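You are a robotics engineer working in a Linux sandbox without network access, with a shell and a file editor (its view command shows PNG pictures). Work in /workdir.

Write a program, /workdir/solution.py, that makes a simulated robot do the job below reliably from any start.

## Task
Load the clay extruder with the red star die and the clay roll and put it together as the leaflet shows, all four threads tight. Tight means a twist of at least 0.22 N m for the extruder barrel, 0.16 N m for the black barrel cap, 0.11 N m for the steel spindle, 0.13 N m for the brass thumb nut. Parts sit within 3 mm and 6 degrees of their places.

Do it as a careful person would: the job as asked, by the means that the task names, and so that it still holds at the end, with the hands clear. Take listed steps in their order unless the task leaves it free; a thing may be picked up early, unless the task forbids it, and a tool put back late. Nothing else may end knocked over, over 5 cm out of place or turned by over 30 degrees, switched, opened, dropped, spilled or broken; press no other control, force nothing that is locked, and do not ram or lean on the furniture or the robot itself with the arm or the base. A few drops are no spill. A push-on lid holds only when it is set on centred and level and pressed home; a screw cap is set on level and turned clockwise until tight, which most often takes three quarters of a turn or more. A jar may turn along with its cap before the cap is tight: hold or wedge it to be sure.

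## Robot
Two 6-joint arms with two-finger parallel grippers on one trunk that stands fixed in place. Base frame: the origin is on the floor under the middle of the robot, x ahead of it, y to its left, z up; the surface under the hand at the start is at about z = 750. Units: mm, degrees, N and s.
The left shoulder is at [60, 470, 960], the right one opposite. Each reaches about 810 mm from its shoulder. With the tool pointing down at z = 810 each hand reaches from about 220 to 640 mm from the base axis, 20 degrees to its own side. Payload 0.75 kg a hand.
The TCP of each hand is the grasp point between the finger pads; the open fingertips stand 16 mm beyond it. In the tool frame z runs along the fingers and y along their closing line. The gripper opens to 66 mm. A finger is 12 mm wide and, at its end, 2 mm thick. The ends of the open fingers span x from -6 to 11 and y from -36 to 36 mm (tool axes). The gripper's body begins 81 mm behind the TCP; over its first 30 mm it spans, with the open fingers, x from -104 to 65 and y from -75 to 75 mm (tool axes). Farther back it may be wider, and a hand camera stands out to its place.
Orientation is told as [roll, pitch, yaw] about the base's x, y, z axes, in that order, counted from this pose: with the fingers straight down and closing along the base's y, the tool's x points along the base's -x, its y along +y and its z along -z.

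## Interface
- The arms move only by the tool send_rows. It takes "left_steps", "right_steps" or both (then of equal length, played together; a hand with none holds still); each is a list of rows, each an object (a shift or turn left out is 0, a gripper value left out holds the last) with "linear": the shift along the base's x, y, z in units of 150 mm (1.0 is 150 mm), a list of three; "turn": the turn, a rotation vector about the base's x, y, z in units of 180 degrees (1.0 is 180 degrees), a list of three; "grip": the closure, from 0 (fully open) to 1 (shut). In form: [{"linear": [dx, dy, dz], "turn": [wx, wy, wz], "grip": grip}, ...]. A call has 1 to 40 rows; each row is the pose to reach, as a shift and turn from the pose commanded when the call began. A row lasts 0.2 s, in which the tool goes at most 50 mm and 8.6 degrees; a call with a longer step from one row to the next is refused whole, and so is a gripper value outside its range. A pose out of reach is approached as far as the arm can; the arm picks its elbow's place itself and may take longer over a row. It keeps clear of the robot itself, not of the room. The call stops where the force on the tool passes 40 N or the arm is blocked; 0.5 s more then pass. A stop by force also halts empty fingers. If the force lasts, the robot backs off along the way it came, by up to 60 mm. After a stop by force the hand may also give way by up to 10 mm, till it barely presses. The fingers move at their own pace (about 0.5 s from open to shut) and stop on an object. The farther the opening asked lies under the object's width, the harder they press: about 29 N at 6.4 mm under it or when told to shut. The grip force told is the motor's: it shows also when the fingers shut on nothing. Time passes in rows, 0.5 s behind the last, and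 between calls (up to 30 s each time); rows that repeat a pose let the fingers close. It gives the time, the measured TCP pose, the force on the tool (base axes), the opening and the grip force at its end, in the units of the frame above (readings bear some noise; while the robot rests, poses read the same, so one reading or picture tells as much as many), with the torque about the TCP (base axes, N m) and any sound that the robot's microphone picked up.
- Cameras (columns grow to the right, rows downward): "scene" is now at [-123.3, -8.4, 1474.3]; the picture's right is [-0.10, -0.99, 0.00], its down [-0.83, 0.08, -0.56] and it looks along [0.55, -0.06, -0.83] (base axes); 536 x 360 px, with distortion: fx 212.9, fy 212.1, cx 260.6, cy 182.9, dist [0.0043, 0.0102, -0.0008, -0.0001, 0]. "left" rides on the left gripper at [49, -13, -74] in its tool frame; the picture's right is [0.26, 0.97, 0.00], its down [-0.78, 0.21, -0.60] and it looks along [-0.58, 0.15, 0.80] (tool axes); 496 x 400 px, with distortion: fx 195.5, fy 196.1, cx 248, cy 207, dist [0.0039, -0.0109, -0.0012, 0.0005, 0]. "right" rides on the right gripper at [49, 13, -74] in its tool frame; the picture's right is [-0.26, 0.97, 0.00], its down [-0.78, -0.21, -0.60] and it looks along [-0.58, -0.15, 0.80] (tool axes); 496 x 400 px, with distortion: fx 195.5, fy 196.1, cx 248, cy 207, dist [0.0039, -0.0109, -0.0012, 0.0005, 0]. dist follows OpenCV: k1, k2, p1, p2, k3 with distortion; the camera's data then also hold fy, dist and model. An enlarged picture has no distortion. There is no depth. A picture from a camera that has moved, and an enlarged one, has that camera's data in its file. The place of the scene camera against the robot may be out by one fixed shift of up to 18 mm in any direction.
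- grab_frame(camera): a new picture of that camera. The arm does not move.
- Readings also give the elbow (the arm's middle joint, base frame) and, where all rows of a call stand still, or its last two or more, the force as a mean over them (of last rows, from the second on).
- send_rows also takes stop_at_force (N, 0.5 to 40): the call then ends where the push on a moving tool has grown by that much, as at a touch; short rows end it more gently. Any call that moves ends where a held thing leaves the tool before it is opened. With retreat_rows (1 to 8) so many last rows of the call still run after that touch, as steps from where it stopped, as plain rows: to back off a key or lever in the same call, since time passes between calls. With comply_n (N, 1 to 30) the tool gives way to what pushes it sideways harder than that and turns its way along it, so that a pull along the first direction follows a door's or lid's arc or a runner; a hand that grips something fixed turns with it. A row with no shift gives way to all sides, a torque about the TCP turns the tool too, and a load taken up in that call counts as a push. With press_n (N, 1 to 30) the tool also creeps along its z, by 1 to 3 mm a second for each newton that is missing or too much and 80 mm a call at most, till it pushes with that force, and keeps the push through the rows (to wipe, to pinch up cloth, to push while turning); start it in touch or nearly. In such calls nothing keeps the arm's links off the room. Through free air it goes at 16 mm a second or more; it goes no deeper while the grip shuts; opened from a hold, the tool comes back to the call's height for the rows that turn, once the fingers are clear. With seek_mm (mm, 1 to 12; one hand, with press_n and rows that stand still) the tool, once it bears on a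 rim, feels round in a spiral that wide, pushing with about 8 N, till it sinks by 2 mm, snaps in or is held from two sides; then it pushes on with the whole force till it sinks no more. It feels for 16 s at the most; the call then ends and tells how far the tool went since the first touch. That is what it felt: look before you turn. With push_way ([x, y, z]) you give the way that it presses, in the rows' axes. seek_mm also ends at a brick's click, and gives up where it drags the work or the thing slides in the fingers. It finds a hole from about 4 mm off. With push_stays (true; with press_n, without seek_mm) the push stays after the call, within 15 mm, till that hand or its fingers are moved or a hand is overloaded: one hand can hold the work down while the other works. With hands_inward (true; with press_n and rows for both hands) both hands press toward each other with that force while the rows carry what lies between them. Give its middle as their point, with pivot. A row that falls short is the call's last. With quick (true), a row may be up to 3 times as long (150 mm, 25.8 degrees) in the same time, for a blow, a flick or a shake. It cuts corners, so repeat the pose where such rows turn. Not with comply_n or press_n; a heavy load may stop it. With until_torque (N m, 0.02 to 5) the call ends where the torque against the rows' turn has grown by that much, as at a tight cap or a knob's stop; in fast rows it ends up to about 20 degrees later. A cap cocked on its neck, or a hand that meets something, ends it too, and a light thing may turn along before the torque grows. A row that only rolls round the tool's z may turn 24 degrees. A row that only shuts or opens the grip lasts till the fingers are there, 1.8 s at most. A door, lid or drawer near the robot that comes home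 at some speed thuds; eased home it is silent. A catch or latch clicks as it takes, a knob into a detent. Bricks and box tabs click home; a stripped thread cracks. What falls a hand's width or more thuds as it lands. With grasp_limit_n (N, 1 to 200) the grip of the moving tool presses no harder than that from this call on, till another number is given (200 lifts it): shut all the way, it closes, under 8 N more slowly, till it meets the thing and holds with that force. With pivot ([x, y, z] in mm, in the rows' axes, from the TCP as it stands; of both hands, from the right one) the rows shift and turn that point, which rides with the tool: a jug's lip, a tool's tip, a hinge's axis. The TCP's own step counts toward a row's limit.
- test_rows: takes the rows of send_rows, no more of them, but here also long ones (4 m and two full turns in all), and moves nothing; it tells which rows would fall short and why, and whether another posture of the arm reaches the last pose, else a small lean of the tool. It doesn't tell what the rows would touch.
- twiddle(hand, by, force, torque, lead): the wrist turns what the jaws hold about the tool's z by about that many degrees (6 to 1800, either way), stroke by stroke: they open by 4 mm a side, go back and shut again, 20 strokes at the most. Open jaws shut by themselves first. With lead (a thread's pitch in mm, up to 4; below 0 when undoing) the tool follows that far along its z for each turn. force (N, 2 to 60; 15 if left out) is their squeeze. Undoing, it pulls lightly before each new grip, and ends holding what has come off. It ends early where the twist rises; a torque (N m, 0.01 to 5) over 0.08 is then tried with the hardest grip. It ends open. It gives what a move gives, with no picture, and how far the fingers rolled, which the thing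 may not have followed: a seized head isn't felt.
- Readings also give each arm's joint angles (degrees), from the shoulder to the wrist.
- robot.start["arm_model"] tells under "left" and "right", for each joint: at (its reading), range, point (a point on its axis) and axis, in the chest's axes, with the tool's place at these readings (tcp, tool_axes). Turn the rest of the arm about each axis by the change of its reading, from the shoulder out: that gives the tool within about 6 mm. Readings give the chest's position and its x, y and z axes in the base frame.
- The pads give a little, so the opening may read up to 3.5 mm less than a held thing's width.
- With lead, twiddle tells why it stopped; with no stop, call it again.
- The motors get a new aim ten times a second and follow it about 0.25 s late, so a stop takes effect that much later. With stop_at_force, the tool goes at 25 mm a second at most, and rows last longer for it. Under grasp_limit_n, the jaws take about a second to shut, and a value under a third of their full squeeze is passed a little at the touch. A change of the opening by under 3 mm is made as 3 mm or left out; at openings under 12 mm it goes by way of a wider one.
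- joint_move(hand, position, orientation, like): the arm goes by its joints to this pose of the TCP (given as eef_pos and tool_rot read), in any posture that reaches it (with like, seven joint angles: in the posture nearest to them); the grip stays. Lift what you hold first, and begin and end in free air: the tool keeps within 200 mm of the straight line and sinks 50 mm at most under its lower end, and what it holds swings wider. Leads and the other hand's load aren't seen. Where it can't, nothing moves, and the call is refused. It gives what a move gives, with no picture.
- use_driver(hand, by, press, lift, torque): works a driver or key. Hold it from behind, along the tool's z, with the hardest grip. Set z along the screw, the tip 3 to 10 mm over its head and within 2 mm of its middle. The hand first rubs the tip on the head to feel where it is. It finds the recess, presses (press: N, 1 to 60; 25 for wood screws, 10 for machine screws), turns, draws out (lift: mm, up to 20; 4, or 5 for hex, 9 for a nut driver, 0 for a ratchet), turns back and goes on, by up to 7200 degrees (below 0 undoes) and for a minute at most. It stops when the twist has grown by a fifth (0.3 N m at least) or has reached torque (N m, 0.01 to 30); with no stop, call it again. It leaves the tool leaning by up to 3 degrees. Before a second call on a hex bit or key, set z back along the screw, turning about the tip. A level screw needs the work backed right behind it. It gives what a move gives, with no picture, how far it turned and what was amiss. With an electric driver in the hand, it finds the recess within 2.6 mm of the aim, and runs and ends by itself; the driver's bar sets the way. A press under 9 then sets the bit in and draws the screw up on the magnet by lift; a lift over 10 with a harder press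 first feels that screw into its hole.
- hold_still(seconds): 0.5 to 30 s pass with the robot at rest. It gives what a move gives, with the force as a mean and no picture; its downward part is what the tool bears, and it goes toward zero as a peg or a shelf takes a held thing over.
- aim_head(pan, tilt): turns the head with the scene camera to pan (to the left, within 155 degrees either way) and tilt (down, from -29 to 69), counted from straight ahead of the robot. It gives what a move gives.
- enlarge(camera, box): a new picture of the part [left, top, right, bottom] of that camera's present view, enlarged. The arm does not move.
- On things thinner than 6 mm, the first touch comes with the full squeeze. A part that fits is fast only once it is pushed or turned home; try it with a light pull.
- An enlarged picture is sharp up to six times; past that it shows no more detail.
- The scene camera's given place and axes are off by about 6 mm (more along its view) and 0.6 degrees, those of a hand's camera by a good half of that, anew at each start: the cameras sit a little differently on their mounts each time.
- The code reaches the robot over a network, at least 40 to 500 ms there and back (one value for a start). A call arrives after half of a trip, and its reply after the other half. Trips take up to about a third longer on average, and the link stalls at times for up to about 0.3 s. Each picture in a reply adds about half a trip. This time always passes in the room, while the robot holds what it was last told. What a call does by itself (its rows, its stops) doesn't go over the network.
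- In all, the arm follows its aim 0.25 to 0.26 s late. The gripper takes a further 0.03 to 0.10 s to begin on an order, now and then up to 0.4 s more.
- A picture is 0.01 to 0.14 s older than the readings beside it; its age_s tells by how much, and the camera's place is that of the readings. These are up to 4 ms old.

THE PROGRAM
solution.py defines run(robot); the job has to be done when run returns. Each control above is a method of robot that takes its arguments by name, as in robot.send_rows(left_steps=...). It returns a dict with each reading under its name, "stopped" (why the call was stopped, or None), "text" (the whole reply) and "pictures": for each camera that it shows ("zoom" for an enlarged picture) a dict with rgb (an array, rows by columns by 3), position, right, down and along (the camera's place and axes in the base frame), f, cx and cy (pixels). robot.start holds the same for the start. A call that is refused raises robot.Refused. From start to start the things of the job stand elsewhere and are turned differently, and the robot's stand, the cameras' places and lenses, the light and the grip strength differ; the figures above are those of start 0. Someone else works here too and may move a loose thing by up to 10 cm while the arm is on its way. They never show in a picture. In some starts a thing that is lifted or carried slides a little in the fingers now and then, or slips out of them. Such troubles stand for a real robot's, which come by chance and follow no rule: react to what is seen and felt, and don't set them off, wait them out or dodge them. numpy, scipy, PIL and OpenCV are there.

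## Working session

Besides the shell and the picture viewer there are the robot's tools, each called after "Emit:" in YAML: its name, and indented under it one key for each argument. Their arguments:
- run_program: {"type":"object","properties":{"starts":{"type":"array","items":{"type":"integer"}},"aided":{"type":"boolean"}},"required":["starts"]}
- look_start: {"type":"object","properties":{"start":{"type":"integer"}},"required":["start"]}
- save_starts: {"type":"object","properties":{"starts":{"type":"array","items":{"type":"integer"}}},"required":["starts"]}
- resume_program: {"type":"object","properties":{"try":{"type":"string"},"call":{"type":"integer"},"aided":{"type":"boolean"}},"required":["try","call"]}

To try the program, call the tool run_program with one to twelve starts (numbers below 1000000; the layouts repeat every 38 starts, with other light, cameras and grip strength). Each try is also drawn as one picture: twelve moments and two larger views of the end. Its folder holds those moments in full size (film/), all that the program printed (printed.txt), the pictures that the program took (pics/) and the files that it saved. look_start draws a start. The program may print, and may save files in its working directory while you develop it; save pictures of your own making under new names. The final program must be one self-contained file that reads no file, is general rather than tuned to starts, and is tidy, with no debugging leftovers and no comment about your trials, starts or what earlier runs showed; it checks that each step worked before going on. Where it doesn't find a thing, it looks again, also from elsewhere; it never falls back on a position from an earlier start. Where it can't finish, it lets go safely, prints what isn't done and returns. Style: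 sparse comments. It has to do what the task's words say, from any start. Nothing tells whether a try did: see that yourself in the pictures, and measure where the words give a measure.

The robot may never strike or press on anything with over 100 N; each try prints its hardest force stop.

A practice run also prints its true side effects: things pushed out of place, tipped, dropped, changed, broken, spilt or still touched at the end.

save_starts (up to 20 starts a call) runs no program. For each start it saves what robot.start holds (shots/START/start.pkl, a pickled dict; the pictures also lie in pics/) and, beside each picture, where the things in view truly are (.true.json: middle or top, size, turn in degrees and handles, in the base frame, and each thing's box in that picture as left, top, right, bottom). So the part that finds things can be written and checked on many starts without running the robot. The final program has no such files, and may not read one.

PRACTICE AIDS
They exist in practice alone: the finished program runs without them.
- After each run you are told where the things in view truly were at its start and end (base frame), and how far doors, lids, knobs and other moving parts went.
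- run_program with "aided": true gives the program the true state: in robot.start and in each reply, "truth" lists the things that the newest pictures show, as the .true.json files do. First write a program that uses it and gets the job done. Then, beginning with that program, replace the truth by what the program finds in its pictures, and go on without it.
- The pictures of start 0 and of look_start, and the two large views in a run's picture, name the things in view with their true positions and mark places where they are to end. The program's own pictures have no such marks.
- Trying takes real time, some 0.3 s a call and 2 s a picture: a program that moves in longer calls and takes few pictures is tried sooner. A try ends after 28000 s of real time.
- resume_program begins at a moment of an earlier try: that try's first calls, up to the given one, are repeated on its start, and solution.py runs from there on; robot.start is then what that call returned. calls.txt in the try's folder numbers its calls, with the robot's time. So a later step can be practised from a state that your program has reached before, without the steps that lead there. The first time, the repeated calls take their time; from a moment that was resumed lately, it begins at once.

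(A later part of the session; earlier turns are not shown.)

```bash
cd /workdir/dev; ls; wc -l src/*; cat src/00_core.py src/10_robot.py
```

```text
an4.py
base0.py
bench.py
build.py
crops.py
det.py
dev.py
ds.py
dv.py
ed.py
exp.py
exp2.py
exp3.py
fit0.py
hooks.py
kin.py
last.sh
lib.py
loc0.py
meas.py
mont.py
ortho0.py
par.sh
pic.sh
rl.py
s000.pkl
s001.pkl
s002.pkl
s003.pkl
s004.pkl
s005.pkl
s006.pkl
s007.pkl
s008.pkl
s009.pkl
s010.pkl
s011.pkl
s012.pkl
sim.py
src
src_v1
src_v2
t1.py
t10.py
t11.py
t12.py
t13.py
t14.py
t15.py
t2.py
t3.py
t4.py
t5.py
t6.py
t7.py
t8.py
t9.py
v000_survey.jpg
v001_survey.jpg
v002_survey.jpg
v003_survey.jpg
v004_survey.jpg
v005_survey.jpg
v006_survey.jpg
v007_survey.jpg
v008_survey.jpg
v009_survey.jpg
v010_survey.jpg
v011_survey.jpg
v012_survey.jpg
  148 src/00_core.py
  313 src/10_robot.py
  184 src/20_board.py
  217 src/30_shapes.py
   79 src/40_parts.py
  149 src/50_room.py
  155 src/60_survey.py
  378 src/70_hands.py
  396 src/80_job.py
 2019 total
"""Loads and assembles the clay extruder. Lengths are in mm, angles in degrees."""
import copy
import itertools

import cv2
import numpy as np
from scipy.ndimage import gaussian_filter1d
from scipy.optimize import least_squares
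from scipy.sparse.csgraph import dijkstra
from scipy.spatial import ConvexHull
from scipy.spatial.transform import Rotation

TABLE_Z, BOARD_Z = 750.0, 760.0
BOARD_HALF = np.array([160.0, 400.0])
UP = np.array([0.0, 0.0, 1.0])


class Trouble(Exception):
    """A step did not work."""


def first(pair):
    return pair[0]


# ---------------------------------------------------------------- geometry

def pose(at=(0, 0, 0), turn=(0, 0, 0)):
    T = np.eye(4)
    T[:3, :3] = cv2.Rodrigues(np.radians(np.array(turn, float)))[0]
    T[:3, 3] = at
    return T


def shift(x=0.0, y=0.0, z=0.0):
    return pose((x, y, z))


def spin(axis, angle):
    """Turn about the x (0), y (1) or z (2) axis; the angle may be an array."""
    a = np.radians(angle)
    T = np.zeros(np.shape(a) + (4, 4))
    i, j = (axis + 1) % 3, (axis + 2) % 3
    T[..., 3, 3] = T[..., axis, axis] = 1
    T[..., i, i] = T[..., j, j] = np.cos(a)
    T[..., j, i] = np.sin(a)
    T[..., i, j] = -np.sin(a)
    return T


def inv(T):
    return np.linalg.inv(T)


def carry(T, points):
    return np.asarray(points, float) @ T[:3, :3].T + T[:3, 3]


def turn_between(A, B):
    return Rotation.from_matrix(B[:3, :3] @ A[:3, :3].T).as_rotvec(degrees=True)


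def nudged(T, by=(0, 0, 0), turn=(0, 0, 0), about=None):
    """T turned about a point (its own origin by default) and shifted, in base axes."""
    about = T[:3, 3] if about is None else np.asarray(about, float)
    return pose(about + by, turn) @ pose(-about) @ T


def norm(v):
    return np.linalg.norm(v, axis=-1)


def unit(v):
    return v / np.maximum(norm(v), 1e-9)[..., None]


def wrap(angle, period=360.0):
    return (angle + period / 2) % period - period / 2


def angle_between(a, b):
    return np.degrees(np.arccos(np.clip(np.sum(unit(a) * unit(b), -1), -1, 1)))


def turn_onto(a, b):
    return unit(np.cross(a, b)) * angle_between(a, b)


def heading(v):
    return np.degrees(np.arctan2(v[1], v[0]))


# ---------------------------------------------------------------- arm kinematics

TOOL_DOWN = spin(1, 180.0)
UPPER, CRANK, FOREARM, HAND = 300.0, 60.0, 300.0, 199.6
JOINT_LOW = np.array([-175.0, -104, 2, -175, -105, -175])
JOINT_HIGH = np.array([175.0, 70, 178, 175, 126, 175])


def shoulder(side):
    return np.array([60.0, 470.0 * side, 960.0])


def links(side, q):
    """Frames at the shoulder, elbow, wrist and TCP."""
    q = np.moveaxis(np.asarray(q, float), -1, 0)
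    upper = pose(shoulder(side)) @ spin(2, -side * q[0]) @ spin(1, q[1])
    elbow = upper @ shift(CRANK, 0, UPPER) @ spin(1, q[2])
    wrist = elbow @ shift(z=FOREARM) @ spin(2, -side * q[3]) @ spin(1, q[4])
    return upper, elbow, wrist, wrist @ spin(2, -side * q[5]) @ shift(z=HAND)


def forward(side, q):
    return links(side, q)[3]


def inverse(side, T):
    """Both wrist postures for each pose, shape (..., 2, 6); NaN where out of reach."""
    d = T[..., :3, 3] - HAND * T[..., :3, 2] - shoulder(side)
    upper, crank = np.hypot(CRANK, UPPER), np.degrees(np.arctan2(CRANK, UPPER))
    cos = (norm(d) ** 2 - upper ** 2 - FOREARM ** 2) / (2 * upper * FOREARM)
    bend = np.arccos(np.clip(cos, -1, 1))
    swing = np.degrees(np.arctan2(d[..., 1], d[..., 0]))
    lean = np.degrees(np.arctan2(norm(d[..., :2]), d[..., 2])
                      - np.arctan2(FOREARM * np.sin(bend), upper + FOREARM * np.cos(bend)))
    bend = np.degrees(bend)
    M = spin(1, -lean - bend) @ spin(2, -swing) @ T
    roll = np.degrees(np.arctan2(M[..., 1, 2], M[..., 0, 2]))
    pitch = np.degrees(np.arccos(np.clip(M[..., 2, 2], -1, 1)))
    twist = np.degrees(np.arctan2(M[..., 2, 1], -M[..., 2, 0]))
    q = np.stack([np.stack([-side * swing, lean - crank, bend + crank, wrap(-side * roll + flip),
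                            sign * pitch, wrap(-side * twist + flip)], -1)
                  for sign, flip in ((1, 0), (-1, 180))], -2)
    return np.where((np.abs(cos) <= 1)[..., None, None], q, np.nan)


def nearest_posture(side, T, near):
    both = near + wrap(inverse(side, T) - near)
    return both[np.argmin(np.abs(both - near).sum(-1))]


def droop(side, q):
    """How far the joints give under the arm's own weight."""
    _, elbow, wrist, tool = links(side, q)
    out = unit((wrist[:3, 3] - shoulder(side)) * [1, 1, 0])
    e, w, t = ((T[:3, 3] - shoulder(side)) @ out for T in (elbow, wrist, tool @ shift(z=-120)))
    return np.array([0, 1.33 * (e + t) + 0.7 * w, 0.66 * (w - e) + 1.25 * (t - e), 0, 0, 0]) / 1000


# ---------------------------------------------------------------- robot

class Link:
    """Passes calls to the robot and keeps the newest readings."""

    def __init__(self, robot):
        self.robot = robot
        self.state = dict(robot.start)

    def call(self, name, **arguments):
        try:
            reply = getattr(self.robot, name)(**arguments)
        except self.robot.Refused as refusal:
            raise Trouble(f"{name} was refused: {refusal}") from refusal
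        self.state.update(reply)
        return reply

    def shoot(self, camera, box=None):
        if box is None:
            return self.call("grab_frame", camera=camera)["pictures"][camera]
        return self.call("enlarge", camera=camera, box=[int(v) for v in box])["pictures"]["zoom"]


class View:
    """A picture with its lens and its place."""

    def __init__(self, shot):
        self.rgb = np.ascontiguousarray(shot["rgb"][..., :3])
        self.size = np.array(self.rgb.shape[1::-1])
        self.focal = np.array([shot["f"], shot.get("fy", shot["f"])], float)
        self.centre = np.array([shot["cx"], shot["cy"]], float)
        self.dist = shot.get("dist")
        u, _, v = np.linalg.svd(np.stack([shot["right"], shot["down"], shot["along"]], 1))
        self.told = pose(shot["position"])
        self.told[:3, :3] = u @ v
        self.pose = self.told

    @property
    def eye(self):
        return self.pose[:3, 3]

    def project(self, points):
        d = (np.asarray(points, float) - self.eye) @ self.pose[:3, :3]
        xy = d[..., :2] / np.maximum(d[..., 2:], 1e-3)
        if self.dist is not None:
            k1, k2, p1, p2, k3 = self.dist
            x, y = np.moveaxis(np.clip(xy, -3, 3), -1, 0)
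            r = x * x + y * y
            gain = r * (k1 + r * (k2 + r * k3))
            bent = np.stack([x * gain + 2 * p1 * x * y + p2 * (r + 2 * x * x),
                             y * gain + 2 * p2 * x * y + p1 * (r + 2 * y * y)], -1)
            xy = xy + bent * (r < 4)[..., None]
        return xy * self.focal + self.centre

    def ray(self, uv):
        """The way that a pixel looks, leaving distortion aside."""
        return self.pose[:3, :3] @ np.r_[(uv - self.centre) / self.focal, 1]

    def margin(self, uv):
        return np.minimum(uv, self.size - 1 - uv).min(-1)

    def sample(self, uv, image=None):
        grid = np.clip(uv, -9, 9999).astype(np.float32)
        image = self.rgb if image is None else image
        return cv2.remap(image, grid[..., 0], grid[..., 1], cv2.INTER_LINEAR, borderMode=cv2.BORDER_REPLICATE)


class Camera:
    """Wide and enlarged pictures of one camera."""

    def __init__(self, link, name):
        self.link, self.name = link, name
        self.lens = View(link.robot.start["pictures"][name])

    def wide(self):
        self.lens = View(self.link.shoot(self.name))
        self.lens.pose = self.camera_now()
        return copy.copy(self.lens)

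    def close_up(self, points, most=6.0):
        """An enlarged picture that takes in these points, or None if they are out of view."""
        self.lens.pose = self.camera_now()
        uv, size = self.lens.project(points), self.lens.size
        low, high = np.clip(uv.min(0), 0, size), np.clip(uv.max(0), 0, size)
        if (high - low).min() < 2:
            return None
        half = size / 2 * np.clip(((high - low) / size).max(), 1 / most, 0.8)
        middle = np.clip((low + high) / 2, half, size - half)
        view = View(self.link.shoot(self.name, np.r_[middle - half, middle + half]))
        view.pose = self.camera_now()
        return view


class Head(Camera):
    def __init__(self, link):
        super().__init__(link, "scene")
        self.correction = np.eye(4)

    def camera_now(self):
        return self.correction @ self.lens.told


class Arm(Camera):
    """One arm with its camera. Poses and joint angles are true ones: the readings plus fitted errors."""

    LEAST_STEP = np.array([0.04, 0.06, 0.08, 0.03, 0.03, 0.1])
    FRICTION = np.array([0.25, 0.27, 0.17, 0.08, 0.08, 0.15])
    ERROR_SPREAD = np.array([2, 1, 1, 4, 4, 4, 0.4, 0.4, 0.4, 4, 4, 4, 12, 12, 5, 0.8])
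    OPEN = 66.0

    def __init__(self, link, name):
        super().__init__(link, name)
        self.side = 1 if name == "left" else -1
        self.mount = inv(self.told_pose()) @ self.lens.told
        self.errors = np.zeros(16)
        self.sightings = []
        self.slack, self.bias = np.zeros(6), np.zeros(6)
        self.aim = self.told_pose()
        self.held, self.blocked = None, False
        self.home = inverse(self.side, shift(300, 470 * self.side, 1040) @ TOOL_DOWN)[0]

    def reading(self, what):
        return np.array(self.link.state[f"{self.name}_{what}"], float)

    def told_pose(self):
        T = pose(self.reading("eef_pos"))
        T[:3, :3] = Rotation.from_euler("xyz", self.reading("tool_rot"), degrees=True).as_matrix()
        return T @ TOOL_DOWN

    def told_joints(self):
        near = np.delete(self.reading("joint angles"), 2)
        q = nearest_posture(self.side, self.told_pose(), near)
        return near if np.isnan(q).any() else q

    @property
    def joints(self):
        return self.told_joints() + self.errors[:6]

    @property
    def tool(self):
        return self.tool_at(self.joints)

    @property
    def width(self):
        return float(self.reading("gripper_width"))

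    @property
    def parked(self):
        return np.abs(self.joints - self.home).max() < 8

    @property
    def carried(self):
        """The pose of what the hand holds."""
        return self.tool @ inv(self.held.tool)

    def load(self):
        """Points of what the hand holds, in the tool frame."""
        if self.held is None:
            return None
        shape = self.held.kind.shape
        return carry(inv(self.held.tool), np.r_[shape.corners, shape.edges[::4, :3]])

    def base(self, errors=None):
        errors = self.errors if errors is None else errors
        return nudged(np.eye(4), errors[12:15], (0, 0, errors[15]), about=shoulder(self.side))

    def tool_at(self, q):
        return self.base() @ forward(self.side, q)

    def postures(self, T):
        return inverse(self.side, inv(self.base()) @ T)

    def posture_near(self, T, near):
        return nearest_posture(self.side, inv(self.base()) @ T, near)

    def camera_at(self, told_joints, errors):
        tool = self.base(errors) @ forward(self.side, told_joints + errors[:6])
        return tool @ nudged(self.mount, errors[9:12], errors[6:9])

    def camera_now(self):
        return self.camera_at(self.told_joints(), self.errors)

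    def learn(self, seen, weight):
        """Fits joint offsets, camera mount and base shift to the places where the camera found itself."""
        self.sightings.append((self.told_joints(), seen, weight))
        joints, places, weights = (np.array(column) for column in zip(*self.sightings))

        def misfit(errors):
            T = self.camera_at(joints, errors)
            turn = Rotation.from_matrix(places[:, :3, :3] @ T[:, :3, :3].transpose(0, 2, 1))
            gap = np.c_[turn.as_rotvec(degrees=True), places[:, :3, 3] - T[:, :3, 3]]
            return np.r_[np.einsum("nij,nj->ni", weights, gap).ravel(), errors / self.ERROR_SPREAD]

        self.errors = least_squares(misfit, self.errors, loss="soft_l1", f_scale=2.0).x

    def command(self, told, slack):
        """The joint commands under which the arm rests there, each joint led by its friction."""
        sag = droop(self.side, told)
        return told - sag + (self.FRICTION + 0.37 * np.abs(sag)) * slack + self.bias

    def strain(self):
        """How far each joint's command lies beyond the one that would just hold it where it is."""
        told = self.told_joints()
        return np.nan_to_num(nearest_posture(self.side, self.aim, told) - self.command(told, self.slack))

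    def follow(self, path, **options):
        """Plays joint waypoints; a plain number among them is an opening for the fingers."""
        at, slack, last = self.told_joints(), np.zeros(6), self.aim
        rows = []
        for q in path:
            if np.isscalar(q):
                rows += [(last, {"grip": float(np.clip(1 - q / self.OPEN, 0, 1))})] * 2
                continue
            q = q - self.errors[:6]
            moves = np.abs(q - at) > self.LEAST_STEP
            slack, at = np.where(moves, np.sign(q - at), slack), np.where(moves, q, at)
            T = forward(self.side, self.command(at, slack))
            gap, turn = T[:3, 3] - last[:3, 3], turn_between(last, T)
            count = int(max(norm(gap) / 45, norm(turn) / 8.4)) + 1
            rows += [(nudged(last, gap * k / count, turn * k / count), {}) for k in range(1, count + 1)]
            last, self.slack = T, slack
        for batch in np.array_split(np.arange(len(rows)), (len(rows) + 39) // 40):
            origin, self.aim = self.aim, rows[batch[-1]][0]
            steps = [{"linear": list((T[:3, 3] - origin[:3, 3]) / 150), "turn": list(turn_between(origin, T) / 180), **grip}
                     for T, grip in (rows[k] for k in batch)]
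            self.check(self.link.call("send_rows", **{f"{self.name}_steps": steps}, **options))

    def check(self, reply):
        self.blocked = bool(reply["stopped"])
        if self.blocked:
            self.aim, self.slack = forward(self.side, self.command(self.told_joints(), 0)), np.zeros(6)
            raise Trouble(f"the {self.name} arm: {reply['stopped']}")

    def relax(self):
        """Stops pushing on whatever the hand touches."""
        self.follow([self.joints] * 2)

    def line_path(self, T, q, step, about=None):
        """Joint waypoints that carry a point of the tool straight to where pose T puts it."""
        here = self.tool_at(q)
        about = np.zeros(3) if about is None else about
        start = carry(here, about)
        gap, turn = carry(T, about) - start, turn_between(here, T)
        count = int(np.ceil(max(norm(gap) / step, norm(turn) / 5, 1)))
        path = []
        for part in np.arange(1, count + 1) / count:
            q = self.posture_near(nudged(here, gap * part, turn * part, start), q)
            if np.isnan(q).any():
                raise Trouble(f"the {self.name} arm cannot reach that far")
            path.append(q)
        return path

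    def line(self, T, step=20.0):
        self.follow(self.line_path(T, self.joints, step))

    def settle(self, T, within, tip=(0, 0, 0), upright=0.2):
        """Brings a point of the tool to its place by as few joints as will do; the height counts less."""
        scale = np.diag([1, 1, upright])
        for _ in range(5):
            q = self.joints

            def gap(joints):
                now = self.tool_at(joints)
                return np.r_[scale @ (carry(T, tip) - carry(now, tip)), 0.7 * turn_between(now, T)]

            left = gap(q)
            if norm(left) < within:
                break
            J = np.array([left - gap(q + 0.1 * d) for d in np.eye(6)]).T / 0.1
            for free in ([3, 4, 5], [0, 3, 4, 5], [0, 2, 3, 4, 5], [0, 1, 2, 3, 4, 5]):
                A = J[:, free]
                step = np.zeros(6)
                step[free] = np.linalg.solve(A.T @ A + 0.01 * np.eye(len(free)), A.T @ left)
                if norm(left - J @ step) < 0.7 * within:
                    break
            count = int(np.ceil(max(norm(left[:3]) / 15, norm(left[3:]) / 3)))
            path = [q + step * k / count for k in range(1, count + 1)]
            self.follow(path + path[-1:])
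            note("   settle", left[:3], step, self.joints - q, self.bias)
            self.bias = np.clip(self.bias + 0.3 * self.strain() * np.abs(self.slack), -0.8, 0.8)
        return norm(scale @ (carry(T, tip) - carry(self.tool, tip)))

    def swing(self, q, halvings=4):
        """Goes to a posture by the joints, in pieces if need be."""
        start, told = self.told_joints(), q - self.errors[:6]
        where = forward(self.side, np.linspace(start, told, 13))[:, :3, 3]
        bulge = norm(where - np.linspace(where[0], where[-1], 13)).max()
        if not halvings or (bulge < 170 and where[:, 2].min() > where[[0, -1], 2].min() - 35):
            slack = np.where(np.abs(told - start) > 0.5, np.sign(told - start), 0)
            self.bias *= 0.7
            T = forward(self.side, self.command(told, slack)) @ TOOL_DOWN
            try:
                reply = self.link.call(
                    "joint_move", hand=self.name, position=list(T[:3, 3]), like=list(np.insert(told, 2, 0.0)),
                    orientation=list(Rotation.from_matrix(T[:3, :3]).as_euler("xyz", degrees=True)))
            except Trouble:
                if not halvings:
                    raise
            else:
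                self.slack, self.aim = slack, T @ TOOL_DOWN
                return self.check(reply)
        between = (self.joints + q) / 2
        between[4] = np.copysign(max(abs(between[4]), 8), between[4])
        self.swing(between, halvings - 1)
        self.swing(q, halvings - 1)

    def grip(self, width, **options):
        self.follow([width], **options)

    def rest(self, seconds=0.5):
        return self.link.call("hold_still", seconds=seconds)
```

```bash
cd /workdir/dev; cat src/20_board.py src/30_shapes.py src/40_parts.py
```

```text
# ---------------------------------------------------------------- the board as a map

def tones(rgb):
    """Log brightness of green, and the log ratios red/green and green/blue."""
    log = np.log(rgb.astype(np.float32) + 8)
    return log[..., 1], log[..., 0] - log[..., 1], log[..., 1] - log[..., 2]


def woody(rgb):
    light, red, yellow = tones(cv2.GaussianBlur(rgb, (0, 0), 0.8))
    return ((light > 3.8) & (red > 0.07) & (red < 0.5) & (yellow > 0.12) & (yellow < 0.75)
            & (red < 1.1 * yellow + 0.05) & (red > 0.3 * yellow))


def erode(mask, size):
    return cv2.erode(mask.astype(np.uint8), np.ones((size, size), np.uint8)) > 0


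def masked_blur(image, mask, sigma):
    mask = mask.astype(np.float32)
    return cv2.GaussianBlur(image * mask, (0, 0), sigma) / np.maximum(cv2.GaussianBlur(mask, (0, 0), sigma), 1e-3)


def grain(image, mask, sigma):
    """Band-passed texture of even contrast."""
    band = masked_blur(image, mask, sigma) - masked_blur(image, mask, 3 * sigma)
    weight = cv2.blur(mask.astype(np.float32), (31, 31))
    power = cv2.blur(band * band * mask, (31, 31)) / np.maximum(weight, 1e-3)
    return band / (np.sqrt(np.maximum(power, 0)) + 0.003)


def plane_grid(half, step, z):
    x, y = np.meshgrid(np.arange(-half[0], half[0] + 1e-6, step), np.arange(-half[1], half[1] + 1e-6, step),
                       indexing="ij")
    return np.stack([x, y, np.full_like(x, z)], -1)


class Board:
    """Finds the board, fixes the scene camera by its edges and keeps a top view of its grain."""

    CELL = 1.25

    def __init__(self, head):
        self.frame = self.find(head.wide())
        self.tiles = self.tiles_of(head)
        self.fit_edges(head)
        local = plane_grid(BOARD_HALF + 50, self.CELL, 0.0)
        self.grid = carry(self.frame, local)
        self.top = np.zeros(local.shape, np.uint8)
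        best = np.zeros(local.shape[:2])
        for tile in self.tiles:
            uv = tile.project(self.grid)
            better = tile.margin(uv) > best
            self.top[better], best[better] = tile.sample(uv)[better], tile.margin(uv)[better]
        self.bare = erode(woody(self.top) & (np.abs(local[..., :2]) < BOARD_HALF).all(-1), 3)

    def colour(self, view):
        seen = view.sample(view.project(self.grid[::4, ::4]))
        wood = woody(seen) & self.bare[::4, ::4]
        return np.median(seen[wood] if wood.sum() > 50 else self.top[self.bare], 0)

    def tiles_of(self, camera, wide=False):
        """Enlarged pictures of the board, or of the table round it too."""
        corners = block_corners(-130, 130, -143, 143, 0, 0)
        spots = itertools.product((-95, 95, 285)[:2 + wide], (-330, -110, 110, 330, -550, 550)[:4 + 2 * wide])
        tiles = [camera.close_up(carry(self.frame, corners + [x, y, 0])) for x, y in spots]
        return [tile for tile in tiles if tile is not None]

    @staticmethod
    def find(view):
        best = (0.0, None)
        for yaw in np.arange(-20, 20.1, 1.0):
            frame = pose((480, 0, BOARD_Z), (0, 0, yaw))
            grid = carry(frame, plane_grid((380, 720), 4.0, 0.0))
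            uv = view.project(grid)
            wood = (woody(view.sample(uv)) & (view.margin(uv) > 0)).astype(np.float32)
            inner, outer = (cv2.blur(wood, size, borderType=cv2.BORDER_CONSTANT) for size in ((201, 81), (211, 91)))
            score = 2 * inner - outer * 211 * 91 / (201 * 81)
            if score.max() > best[0]:
                best = (score.max(), pose(grid[np.unravel_index(score.argmax(), score.shape)], (0, 0, yaw)))
        if best[0] < 0.45:
            raise Trouble("the board is not to be seen")
        return best[1]

    def fit_edges(self, head):
        along = np.linspace(-0.97, 0.97, 100)
        local, outward = [], []
        for axis, sign in itertools.product((0, 1), (-1, 1)):
            normal = sign * np.eye(3)[axis]
            local += [normal * BOARD_HALF[axis] + np.eye(3)[1 - axis] * BOARD_HALF[1 - axis] * t for t in along]
            outward += [normal] * len(along)
        points, outward = carry(self.frame, local), np.array(outward) @ self.frame[:3, :3].T
        for reach in (25.0, 6.0, 2.0):
            offsets = np.arange(-reach - 2, reach + 2, 0.2)
            found = []
            for tile in self.tiles:
                uv = tile.project(points[:, None] + outward[:, None] * offsets[:, None])
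                seen = (tile.margin(uv) > 2).all(1)
                if seen.any():
                    rgb = tile.sample(uv[seen], tile.rgb.astype(np.float32))
                    fall = -gaussian_filter1d(rgb[..., 0] - 0.5 * rgb[..., 2], 2.5, axis=1, order=1)
                    offset = offsets[fall[:, 6:-6].argmax(1) + 6]
                    found.append(np.c_[points[seen] + outward[seen] * offset[:, None], points[seen], outward[seen]])
            found = np.concatenate(found)
            eye = self.tiles[0].eye

            def misfit(x):
                rays = (found[:, :3] - eye) @ pose(turn=x[:3])[:3, :3].T
                hits = eye + x[3:] + rays * (BOARD_Z - eye[2] - x[5]) / rays[:, 2:]
                return np.r_[np.sum((hits - found[:, 3:6]) * found[:, 6:], 1), x * 0.002]

            fit = least_squares(misfit, np.zeros(6), loss="cauchy", f_scale=reach / 10)
            head.correction = nudged(head.correction, fit.x[3:], fit.x[:3], about=eye)
            for tile in self.tiles:
                tile.pose = head.camera_now()
        if np.median(np.abs(fit.fun)) > 0.6:
            raise Trouble("the board's edges do not fit")

    def ground_steps(self, field, points, mask, eye, cell):
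        """How the field's values at the ground points change as the camera turns and shifts."""
        slope = np.stack([g[mask] / cell for g in np.gradient(field)], 1) @ self.frame[:2, :2].T
        rays = points[mask] - eye
        slope = np.c_[slope, -np.sum(slope * rays[:, :2], 1) / rays[:, 2]]
        return np.c_[np.cross(rays, slope) * np.pi / 180, slope]

    def pull_by_colour(self, view):
        points = self.grid[::3, ::3]
        wanted = tones(cv2.GaussianBlur(self.top, (0, 0), 1.5)[::3, ::3])[1:]
        lit = erode(cv2.GaussianBlur(view.rgb, (0, 0), 1).max(2) > 75, 5).astype(np.uint8)
        for sigma in (8, 8, 6, 6, 4, 4, 3, 3, 2, 2, 2):
            uv = view.project(points)
            mask = (view.margin(uv) > 2) & (view.sample(uv, lit) > 0)
            mask &= norm(points - view.eye) < 3 * (view.eye[2] - BOARD_Z)
            if mask.sum() < 300:
                return
            J, r = [], []
            for seen, known in zip(tones(view.sample(uv))[1:], wanted):
                seen, known = masked_blur(seen, mask, sigma), masked_blur(known, mask, sigma)
                J.append(self.ground_steps((seen + known) / 2, points, mask, view.eye, 3 * self.CELL))
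                r.append((seen - known)[mask] - np.median((seen - known)[mask]))
            J, r = np.concatenate(J), np.concatenate(r)
            weighted = J / (1 + (r / 0.06) ** 2)[:, None]
            H = weighted.T @ J
            H += np.diag([0, 0, 0, 1, 1, 1]) * 0.3 * np.trace(H[3:, 3:]) + 1e-9 * np.eye(6)
            x = np.linalg.solve(H, weighted.T @ r)
            view.pose = nudged(view.pose, x[3:], x[:3])

    def locate(self, view, rough):
        """Where a hand camera is, by the board's grain: (pose, weight matrix), or None."""
        guess = view.pose
        if rough:
            self.pull_by_colour(view)
        light = np.log(view.rgb.astype(np.float32).sum(2) + 10)
        known_light = np.log(self.top.astype(np.float32).sum(2) + 10)
        wood = erode(woody(view.rgb), 5).astype(np.uint8)
        near = norm(self.grid - view.eye) < min(450, 3.5 * (view.eye[2] - BOARD_Z))
        match, H = 0.0, None
        if near.sum() > 4000:
            rows, columns = (slice(index.min(), index.max() + 1) for index in np.nonzero(near))
            points = self.grid[rows, columns]
            for sigma, rounds in ((2.2, 7 if rough else 3), (1.1, 6)):
                uv = view.project(points)
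                mask = (view.margin(uv) > 3) & (view.sample(uv, wood) > 0) & (self.bare & near)[rows, columns]
                core = erode(mask, 5)
                if core.sum() < 3000:
                    match = 0.0
                    break
                known = grain(known_light[rows, columns], mask, sigma)
                for _ in range(rounds):
                    seen = grain(view.sample(view.project(points), light), mask, sigma)
                    J = self.ground_steps((seen + known) / 2, points, core, view.eye, self.CELL)
                    r = (seen - known)[core]
                    weighted = J / (1 + (r / 0.6) ** 2)[:, None]
                    H = weighted.T @ J + 1e-6 * np.eye(6)
                    x = 1.5 * np.linalg.solve(H, weighted.T @ r)
                    view.pose = nudged(view.pose, x[3:], x[:3])
                match = np.corrcoef(seen[core], known[core])[0, 1]
        found, view.pose = view.pose, guess
        if not match > 0.6:
            return None
        spread = 12 * np.linalg.inv(H) + np.diag([0.04, 0.04, 0.04, 0.15, 0.15, 0.15]) ** 2
        return found, np.linalg.cholesky(np.linalg.inv(spread)).T


# ---------------------------------------------------------------- shapes and their edges in pictures

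def circle(radius, z, count=None, x=0.0):
    count = count or int(np.clip(radius * 2.4, 16, 48))
    a = np.linspace(0, 2 * np.pi, count, endpoint=False)
    step = 2 * np.pi * radius / count
    return np.c_[x + radius * np.cos(a), radius * np.sin(a), np.full(count, z), -step * np.sin(a), step * np.cos(a), 0 * a]


def segment(a, b, step=3.0):
    a, b = np.array(a, float), np.array(b, float)
    count = int(np.clip(norm(b - a) / step, 4, 20))
    return np.c_[a + np.outer((np.arange(count) + 0.5) / count, b - a), np.tile((b - a) / count, (count, 1))]


def rectangle(x0, x1, y0, y1, z):
    corners = [(x0, y0, z), (x1, y0, z), (x1, y1, z), (x0, y1, z)]
    return np.concatenate([segment(corners[k - 1], corners[k]) for k in range(4)])


class Solid:
    """A union of convex pieces, each given by its corner points."""

    def __init__(self, pieces):
        self.pieces = [np.array(piece, float) for piece in pieces]
        planes = [np.unique(ConvexHull(piece).equations.round(5), axis=0) for piece in self.pieces]
        self.starts = np.cumsum([0] + [len(p) for p in planes[:-1]])
        self.planes = np.concatenate(planes)
        self.corners = np.concatenate(self.pieces)
        self.middle = (self.corners.min(0) + self.corners.max(0)) / 2
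        self.radius = norm(self.corners - self.middle).max()

    def gap(self, points):
        """A lower bound of each point's distance; negative inside."""
        heights = points @ self.planes[:, :3].T + self.planes[:, 3]
        return np.maximum.reduceat(heights, self.starts, axis=-1).min(-1)

    def hides(self, points, eye, grow=-0.15):
        near, far = (p @ self.planes[:, :3].T + self.planes[:, 3] - grow for p in (points, eye))
        cut = near / np.where(near == far, 1e-9, near - far)
        enter = np.maximum.reduceat(np.where(near > 0, np.where(far > 0, 2, cut), 0), self.starts, axis=-1)
        leave = np.minimum.reduceat(np.where(far > 0, cut, 1), self.starts, axis=-1)
        return (enter < leave).any(-1)


def drum_corners(radius, low, high, x=0.0):
    return np.r_[circle(radius, low, 20, x), circle(radius, high, 20, x)][:, :3]


def block_corners(*limits):
    return np.array(list(itertools.product(limits[:2], limits[2:4], limits[4:])), float)


class Shape(Solid):
    """Drums (radius, low, high, x) and blocks (x0, x1, y0, y1, z0, z1), with further edges drawn on them."""

    def __init__(self, drums=(), blocks=(), marks=(), rims=True):
        self.drums = [tuple(drum) + (0.0,) * (4 - len(drum)) for drum in drums]
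        super().__init__([drum_corners(*drum) for drum in self.drums] + [block_corners(*b) for b in blocks])
        edges = list(marks)
        for radius, low, high, x in self.drums if rims else ():
            edges += [circle(radius, low, x=x), circle(radius, high, x=x)]
        for x0, x1, y0, y1, z0, z1 in blocks if rims else ():
            edges += [rectangle(x0, x1, y0, y1, z0), rectangle(x0, x1, y0, y1, z1)]
            edges += [segment((x, y, z0), (x, y, z1)) for x in (x0, x1) for y in (y0, y1)]
        self.edges = np.concatenate(edges)
        self.skin = self.spread_points(0.8)

    def spread_points(self, inset, step=4.0):
        """Points just under the surface."""
        low, high = self.corners.min(0), self.corners.max(0)
        step = max(step, self.radius / 11)
        axes = [np.linspace(a + inset, b - inset, int((b - a) / step) + 2) for a, b in zip(low, high)]
        points = np.stack(np.meshgrid(*axes), -1).reshape(-1, 3)
        gap = self.gap(points)
        return points[(gap < -inset / 2) & (gap > -step)]

    def outline(self, eye):
        """The edge points that can be seen from there, with their directions."""
        edges = [self.edges]
        for radius, low, high, x in self.drums:
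            d = eye[:2] - [x, 0]
            if norm(d) > radius + 1:
                for a in np.arctan2(d[1], d[0]) + np.array([-1, 1]) * np.arccos(radius / norm(d)):
                    foot = [x + radius * np.cos(a), radius * np.sin(a)]
                    edges.append(segment(foot + [low], foot + [high]))
        edges = np.concatenate(edges)
        return edges[~self.hides(edges[:, :3], eye)]


def in_sight(view, points, screens):
    """Which points are in the picture and not behind one of the screens, each a solid and its pose."""
    free = (view.margin(view.project(points)) > 3) & ((points - view.eye) @ view.pose[:3, 2] > 5)
    for solid, T in screens:
        if free.any():
            back = inv(T)
            free[free] = ~solid.hides(carry(back, points[free]), carry(back, view.eye), grow=0.8)
    return free


def drawn(shape, T, view, screens=()):
    """Visible edge points in the shape's frame, their pixels, the edges' normals there and their shares of the whole."""
    edges = shape.outline(carry(inv(T), view.eye))
    edges = edges[in_sight(view, carry(T, edges[:, :3]), screens)]
    uv = view.project(carry(T, edges[:, :3]))
    along = view.project(carry(T, edges[:, :3] + 0.02 * edges[:, 3:])) - uv
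    return edges[:, :3], uv, unit(along)[:, ::-1] * [1, -1], norm(along) / max(norm(along).sum(), 1e-9)


def pixels_per_mm(view, points):
    return view.focal[0] / np.maximum((points - view.eye) @ view.pose[:3, 2], 10)


def shading(view):
    """Brightness and colour channels in which a step of 1 is a clear edge."""
    if not hasattr(view, "shading"):
        log = np.log(cv2.GaussianBlur(view.rgb.astype(np.float32), (0, 0), 0.7) + 25)
        view.shading = np.dstack([5 * log.mean(2), 9 * (log[..., 0] - log[..., 1]), 7 * (log[..., 1] - log[..., 2])])
    return view.shading


def nearest_edges(view, uv, normals, reach):
    """Offset along each normal to the likeliest edge, and that edge's strength between 0 and 1."""
    offsets = np.arange(-np.ceil(reach) - 5, np.ceil(reach) + 5.1, 0.5)
    line = uv[:, None] + normals[:, None] * offsets[:, None]
    aside = 1.5 * normals[:, None, ::-1] * [1, -1]
    profile = sum(view.sample(line + k * aside, shading(view)) for k in (-1, 0, 1)) / 3
    sharp, soft = (gaussian_filter1d(profile, s, axis=1, order=1, mode="nearest") for s in (1.4, 7.0))
    step = norm(sharp - 0.7 * soft) * 9
    middle, before, after = step[:, 1:-1], step[:, :-2], step[:, 2:]
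    strength = middle / (middle + 0.5) * ((middle >= before) & (middle >= after)) * (np.abs(offsets[1:-1]) <= reach)
    best = (strength * np.exp(-0.7 * (offsets[1:-1] / reach) ** 2)).argmax(1)
    b, m, a, s = (v[np.arange(len(uv)), best] for v in (before, middle, after, strength))
    return offsets[1:-1][best] + 0.25 * np.clip((b - a) / np.minimum(b - 2 * m + a, -1e-6), -1, 1), s


def fit_shape(shape, T, view, screens, spread, reaches, axes=np.eye(3)):
    """Fits a pose to edges; spread holds the prior's turns and shifts along the axes.

    Gives the share of the visible edges that the picture bears out, also in the worst direction, and the pose."""
    prior, basis = T, np.kron(np.eye(2), axes)
    H = basis / np.square(spread) @ basis.T
    for reach in reaches:
        points, uv, normals, shares = drawn(shape, T, view, screens)
        if len(points) < 8:
            return 0.0, T
        scales = pixels_per_mm(view, carry(T, points))
        scale = min(np.median(scales), 6.0)
        zoom, pixels = np.maximum(scales / scale, 0.8), max(reach * scale, 1.5)
        offset, strength = nearest_edges(view, uv, normals * zoom[:, None], pixels)
        target, noise = np.sum(uv * normals, 1) + offset * zoom, pixels * zoom / 3
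        for _ in range(4):
            centre, world = carry(T, shape.middle), carry(T, points)
            uv = view.project(world)
            slope = np.stack([np.sum((view.project(world + 0.1 * d) - uv) * normals, 1) for d in np.eye(3)], 1) * 10
            J, r = np.c_[np.cross(world - centre, slope) * np.pi / 180, slope], target - np.sum(uv * normals, 1)
            weighted = J * (strength / (1 + (r / noise) ** 2) ** 2 / (2 * noise) ** 2)[:, None]
            back = np.r_[turn_between(T, prior), carry(prior, shape.middle) - centre]
            x = np.linalg.solve(H + weighted.T @ J, H @ back + weighted.T @ r)
            T = nudged(T, x[3:], x[:3], centre)
    hits = np.minimum(1.6 * strength, 1) * (np.abs(r) < 2.2 * noise)
    borne, every, few = (normals.T * hits * shares) @ normals, (normals.T * shares) @ normals, np.eye(2) / len(hits)
    worst = np.linalg.eigvals(np.linalg.solve(every + few, borne + hits @ shares * few)).real.min()
    return (hits @ shares + worst) / 2, T


def pooled(field, stride, pad):
    size = (stride + 1) | 1
    field = cv2.GaussianBlur(cv2.dilate(field, np.ones((size, size), np.uint8)), (0, 0), 0.4 * stride)
    return np.pad(field[::stride, ::stride], pad)


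def edge_fields(view):
    """Edge strength in eight directions."""
    if not hasattr(view, "fields"):
        sharp = 0.6 * (shading(view) - 0.7 * cv2.GaussianBlur(shading(view), (0, 0), 3.5))
        gx, gy = cv2.Sobel(sharp, -1, 1, 0), cv2.Sobel(sharp, -1, 0, 1)
        xx, xy, yy = ((a * b).sum(2) for a, b in ((gx, gx), (gx, gy), (gy, gy)))
        step, angle = np.sqrt(xx + yy), np.arctan2(2 * xy, xx - yy)
        strength = step ** 2 / (step ** 2 + 0.16) * (step > 0.75 * cv2.dilate(step, np.ones((5, 5), np.uint8)))
        view.fields = [(strength * np.maximum(np.cos(angle - k * np.pi / 4), 0) ** 3).astype(np.float32)
                       for k in range(8)]
    return view.fields


def search(shape, poses, view, screens, span, step, paint=None, across=UP):
    """Slides each pose's outline over the picture. Gives (score, pose moved square to `across`), best first."""
    scale = pixels_per_mm(view, carry(poses[0], shape.middle))
    stride = max(int(round(step * scale)), 1)
    cells = int(span * scale / stride) + 1
    fields = [pooled(field, stride, cells + 1) for field in edge_fields(view)]
    fields = [field - 0.7 * cv2.blur(field, (13, 13)) for field in fields]
    if paint is not None:
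        fields.append(np.pad(cv2.blur(paint, (stride, stride))[::stride, ::stride], cells + 1))
    windows = np.lib.stride_tricks.sliding_window_view(np.array(fields), (2 * cells + 1,) * 2, axis=(1, 2))

    def around(layers, uv):
        column, row = np.round(uv / stride).astype(int).T + 1
        return windows[layers, row, column]

    found = []
    for T in poses:
        _, uv, normals, shares = drawn(shape, T, view, screens)
        if len(uv) < 12:
            continue
        ways = np.round(np.arctan2(normals[:, 1], normals[:, 0]) * 8 / np.pi).astype(int) % 8
        score = np.tensordot(shares, around(ways, uv), 1)
        if paint is not None:
            skin = carry(T, shape.skin[::len(shape.skin) // 90 + 1])
            score = score + 0.4 * around(8, np.clip(view.project(skin), 0, view.size - 1)).mean(0)
        moved = (np.array(np.unravel_index(score.argmax(), score.shape))[::-1] - cells) * stride
        middle = carry(T, shape.middle)
        ray = view.ray(view.project(middle) + moved)
        found.append((score.max(), pose(view.eye + ray * ((middle - view.eye) @ across) / (ray @ across) - middle) @ T))
    return sorted(found, key=lambda pair: -pair[0])


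# ---------------------------------------------------------------- the parts, each with z up as assembled

class Grip:
    """The fingers close along the part's y, on its point (x, 0, height), and their tips reach beyond that point."""

    def __init__(self, width, height, reach, pitch, x=0.0, cost=0.0):
        self.width, self.pitch, self.cost = width, pitch, cost
        self.opening = min(Arm.OPEN, width + 16)
        self.kind = None
        self.tool = (shift(x, 0, height) @ spin(1, pitch) @ TOOL_DOWN
                     @ shift(-2.5 * abs(np.sin(np.radians(pitch))), 0, reach - FINGER_TIP))

    def measured(self, tool, place):
        """This grip as it has come out."""
        grip = copy.copy(self)
        grip.tool = inv(place) @ tool
        return grip

    def fits(self, width):
        return abs(width - self.width + 1.2) < 2.8


class Kind:
    def __init__(self, name, shape, colour, rests, grips=(), period=0, squeeze=200.0):
        self.name, self.shape, self.colour, self.grips = name, shape, colour, grips
        self.period, self.squeeze = period, squeeze
        self.rests = [self.resting(tilt) for tilt in rests]
        self.turns = spin(2, np.arange(0, 360, period or 15))
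        for grip in grips:
            grip.kind = self

    def resting(self, tilt):
        T = spin(1, tilt) @ pose(-self.shape.middle)
        return shift(z=-carry(T, self.shape.corners)[:, 2].min()) @ T


def grips(width, height, reach, pitches, cost=0.0, x=0.0, best=0):
    """A fan of grips; leaning ones sit higher, so that the fingertips stay level."""
    return [Grip(width, height + 3 * abs(np.sin(np.radians(2 * pitch))), reach, pitch, x,
                 cost + abs(abs(pitch) - best) / 30) for pitch in pitches]


FINGER_TIP = 16.0
FROM_ABOVE = (0, -15, 15, -28, 28, -40, -52)
LEANING = (-28, -40, -52)
ACROSS = (-90, 90, -75, 75, -60, 60, -105, 105, -120, 120)
FROM_BELOW = (180, 160, -160, 135, -135)

STAND = Kind("stand", Shape(
    [(20, 60, 74), (7, 12, 50, 49), (7, 12, 50, -49)],
    [(-79.5, 79.5, -59.5, 59.5, 0, 12), (-59.5, 59.5, -27.7, 27.7, 50, 60), (29, 33, -40, 40, 12, 16),
     (-33, -29, -40, 40, 12, 16), (-33, 33, 43, 47, 12, 21)],
    [circle(11.7, 74), circle(10.2, 72.5)]), "green", [0], grips(56, 53, 9, FROM_ABOVE), 180)
DIE = Kind("red star die", Shape([(18.6, 8, 18), (9.6, 0, 8)]), "red", [0, 180, 90, 42],
           grips(37, 12.5, 5, FROM_ABOVE) + grips(37, 13, 7, ACROSS + FROM_BELOW, 2, best=90))
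BARREL = Kind("barrel", Shape([(26, 0, 26), (18, 26, 92)], marks=[circle(20.9, 0), circle(15, 92)]), "grey",
              [97, 0, 180], grips(36, 50, 10, ACROSS, best=80) + grips(36, 72, 10, ACROSS, 0.7, best=80)
              + grips(36, 78, 10, FROM_ABOVE, 0.5))
CLAY = Kind("clay roll", Shape([(13.9, 2, 54), (12, 0, 56)], marks=[circle(12, 0), circle(12, 56)], rims=False),
            "clay", [0, 90], grips(28, 48, 6, FROM_ABOVE) + grips(28, 38, 8, ACROSS, 1, best=75), squeeze=4.0)
PISTON = Kind("piston", Shape([(14.5, 0, 12), (7, 12, 24)]), "brass", [0, 90, 112, 180],
              grips(14, 18.5, 5, FROM_ABOVE) + grips(29, 7, 7, ACROSS + FROM_BELOW, 2, best=90))
CAP = Kind("barrel cap", Shape([(23.9, 0, 33), (10.9, 33, 40)], marks=[circle(6.8, 40), circle(18.8, 0)]), "black",
           [0, 90, 180], grips(48, 22, 9, FROM_ABOVE) + grips(48, 18, 10, ACROSS + FROM_BELOW, 2, best=90))
SPINDLE = Kind("spindle", Shape([(4.5, 0, 37), (14.9, 37, 49), (5.6, 49, 59), (2.9, 59, 72)]), "grey", [90, -90],
               grips(30, 43, 8, ACROSS + (-45, 45), best=75) + grips(9, 27, 4, (-90, 90, -65, 65), 4, best=90))
HANDLE = Kind("handle bar", Shape(blocks=[(-54.7, 54.7, -10.7, 10.7, 0, 12)], marks=[rectangle(-5.3, 5.3, -5.3, 5.3, 12)]),
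              "orange", [0], grips(22, 7, 5, (0, -15, 15, 28, 34)) + grips(22, 7, 5, (-28,), 1) + grips(22, 7, 5, (28, 34), 1.5, -18)
              + grips(22, 7, 5, (34,), 3, -32) + grips(22, 7, 5, (-40,), 4, -18) + grips(22, 7, 5, (-40, -52), 6, -32), 180)
NUT = Kind("thumb nut", Shape([(13.2, 0, 13)], marks=[circle(3.2, 13), circle(3.2, 0)]), "brass", [0, 90],
           grips(27, 7.5, 5, FROM_ABOVE) + grips(27, 6.5, 7, ACROSS, 2, best=90))
SLIDE = Kind("catch slide", Shape(blocks=[(-54.8, 54.8, -26.8, 26.8, 0, 15.5)], marks=[rectangle(-51.5, 51.5, -23.5, 23.5, 16)]),
             "white", [0], grips(54, 10.5, 5, LEANING, x=-46) + grips(54, 9, 5, FROM_ABOVE), 180)
BLUE_DIE = Kind("blue die", DIE.shape, "blue", [0])
YELLOW_DIE = Kind("yellow die", DIE.shape, "yellow", [0])
LOOKALIKES = {PISTON: NUT, NUT: PISTON}
LOOSE = (SLIDE, HANDLE, BLUE_DIE, YELLOW_DIE, DIE, CLAY, CAP, BARREL, NUT, PISTON, SPINDLE)
```

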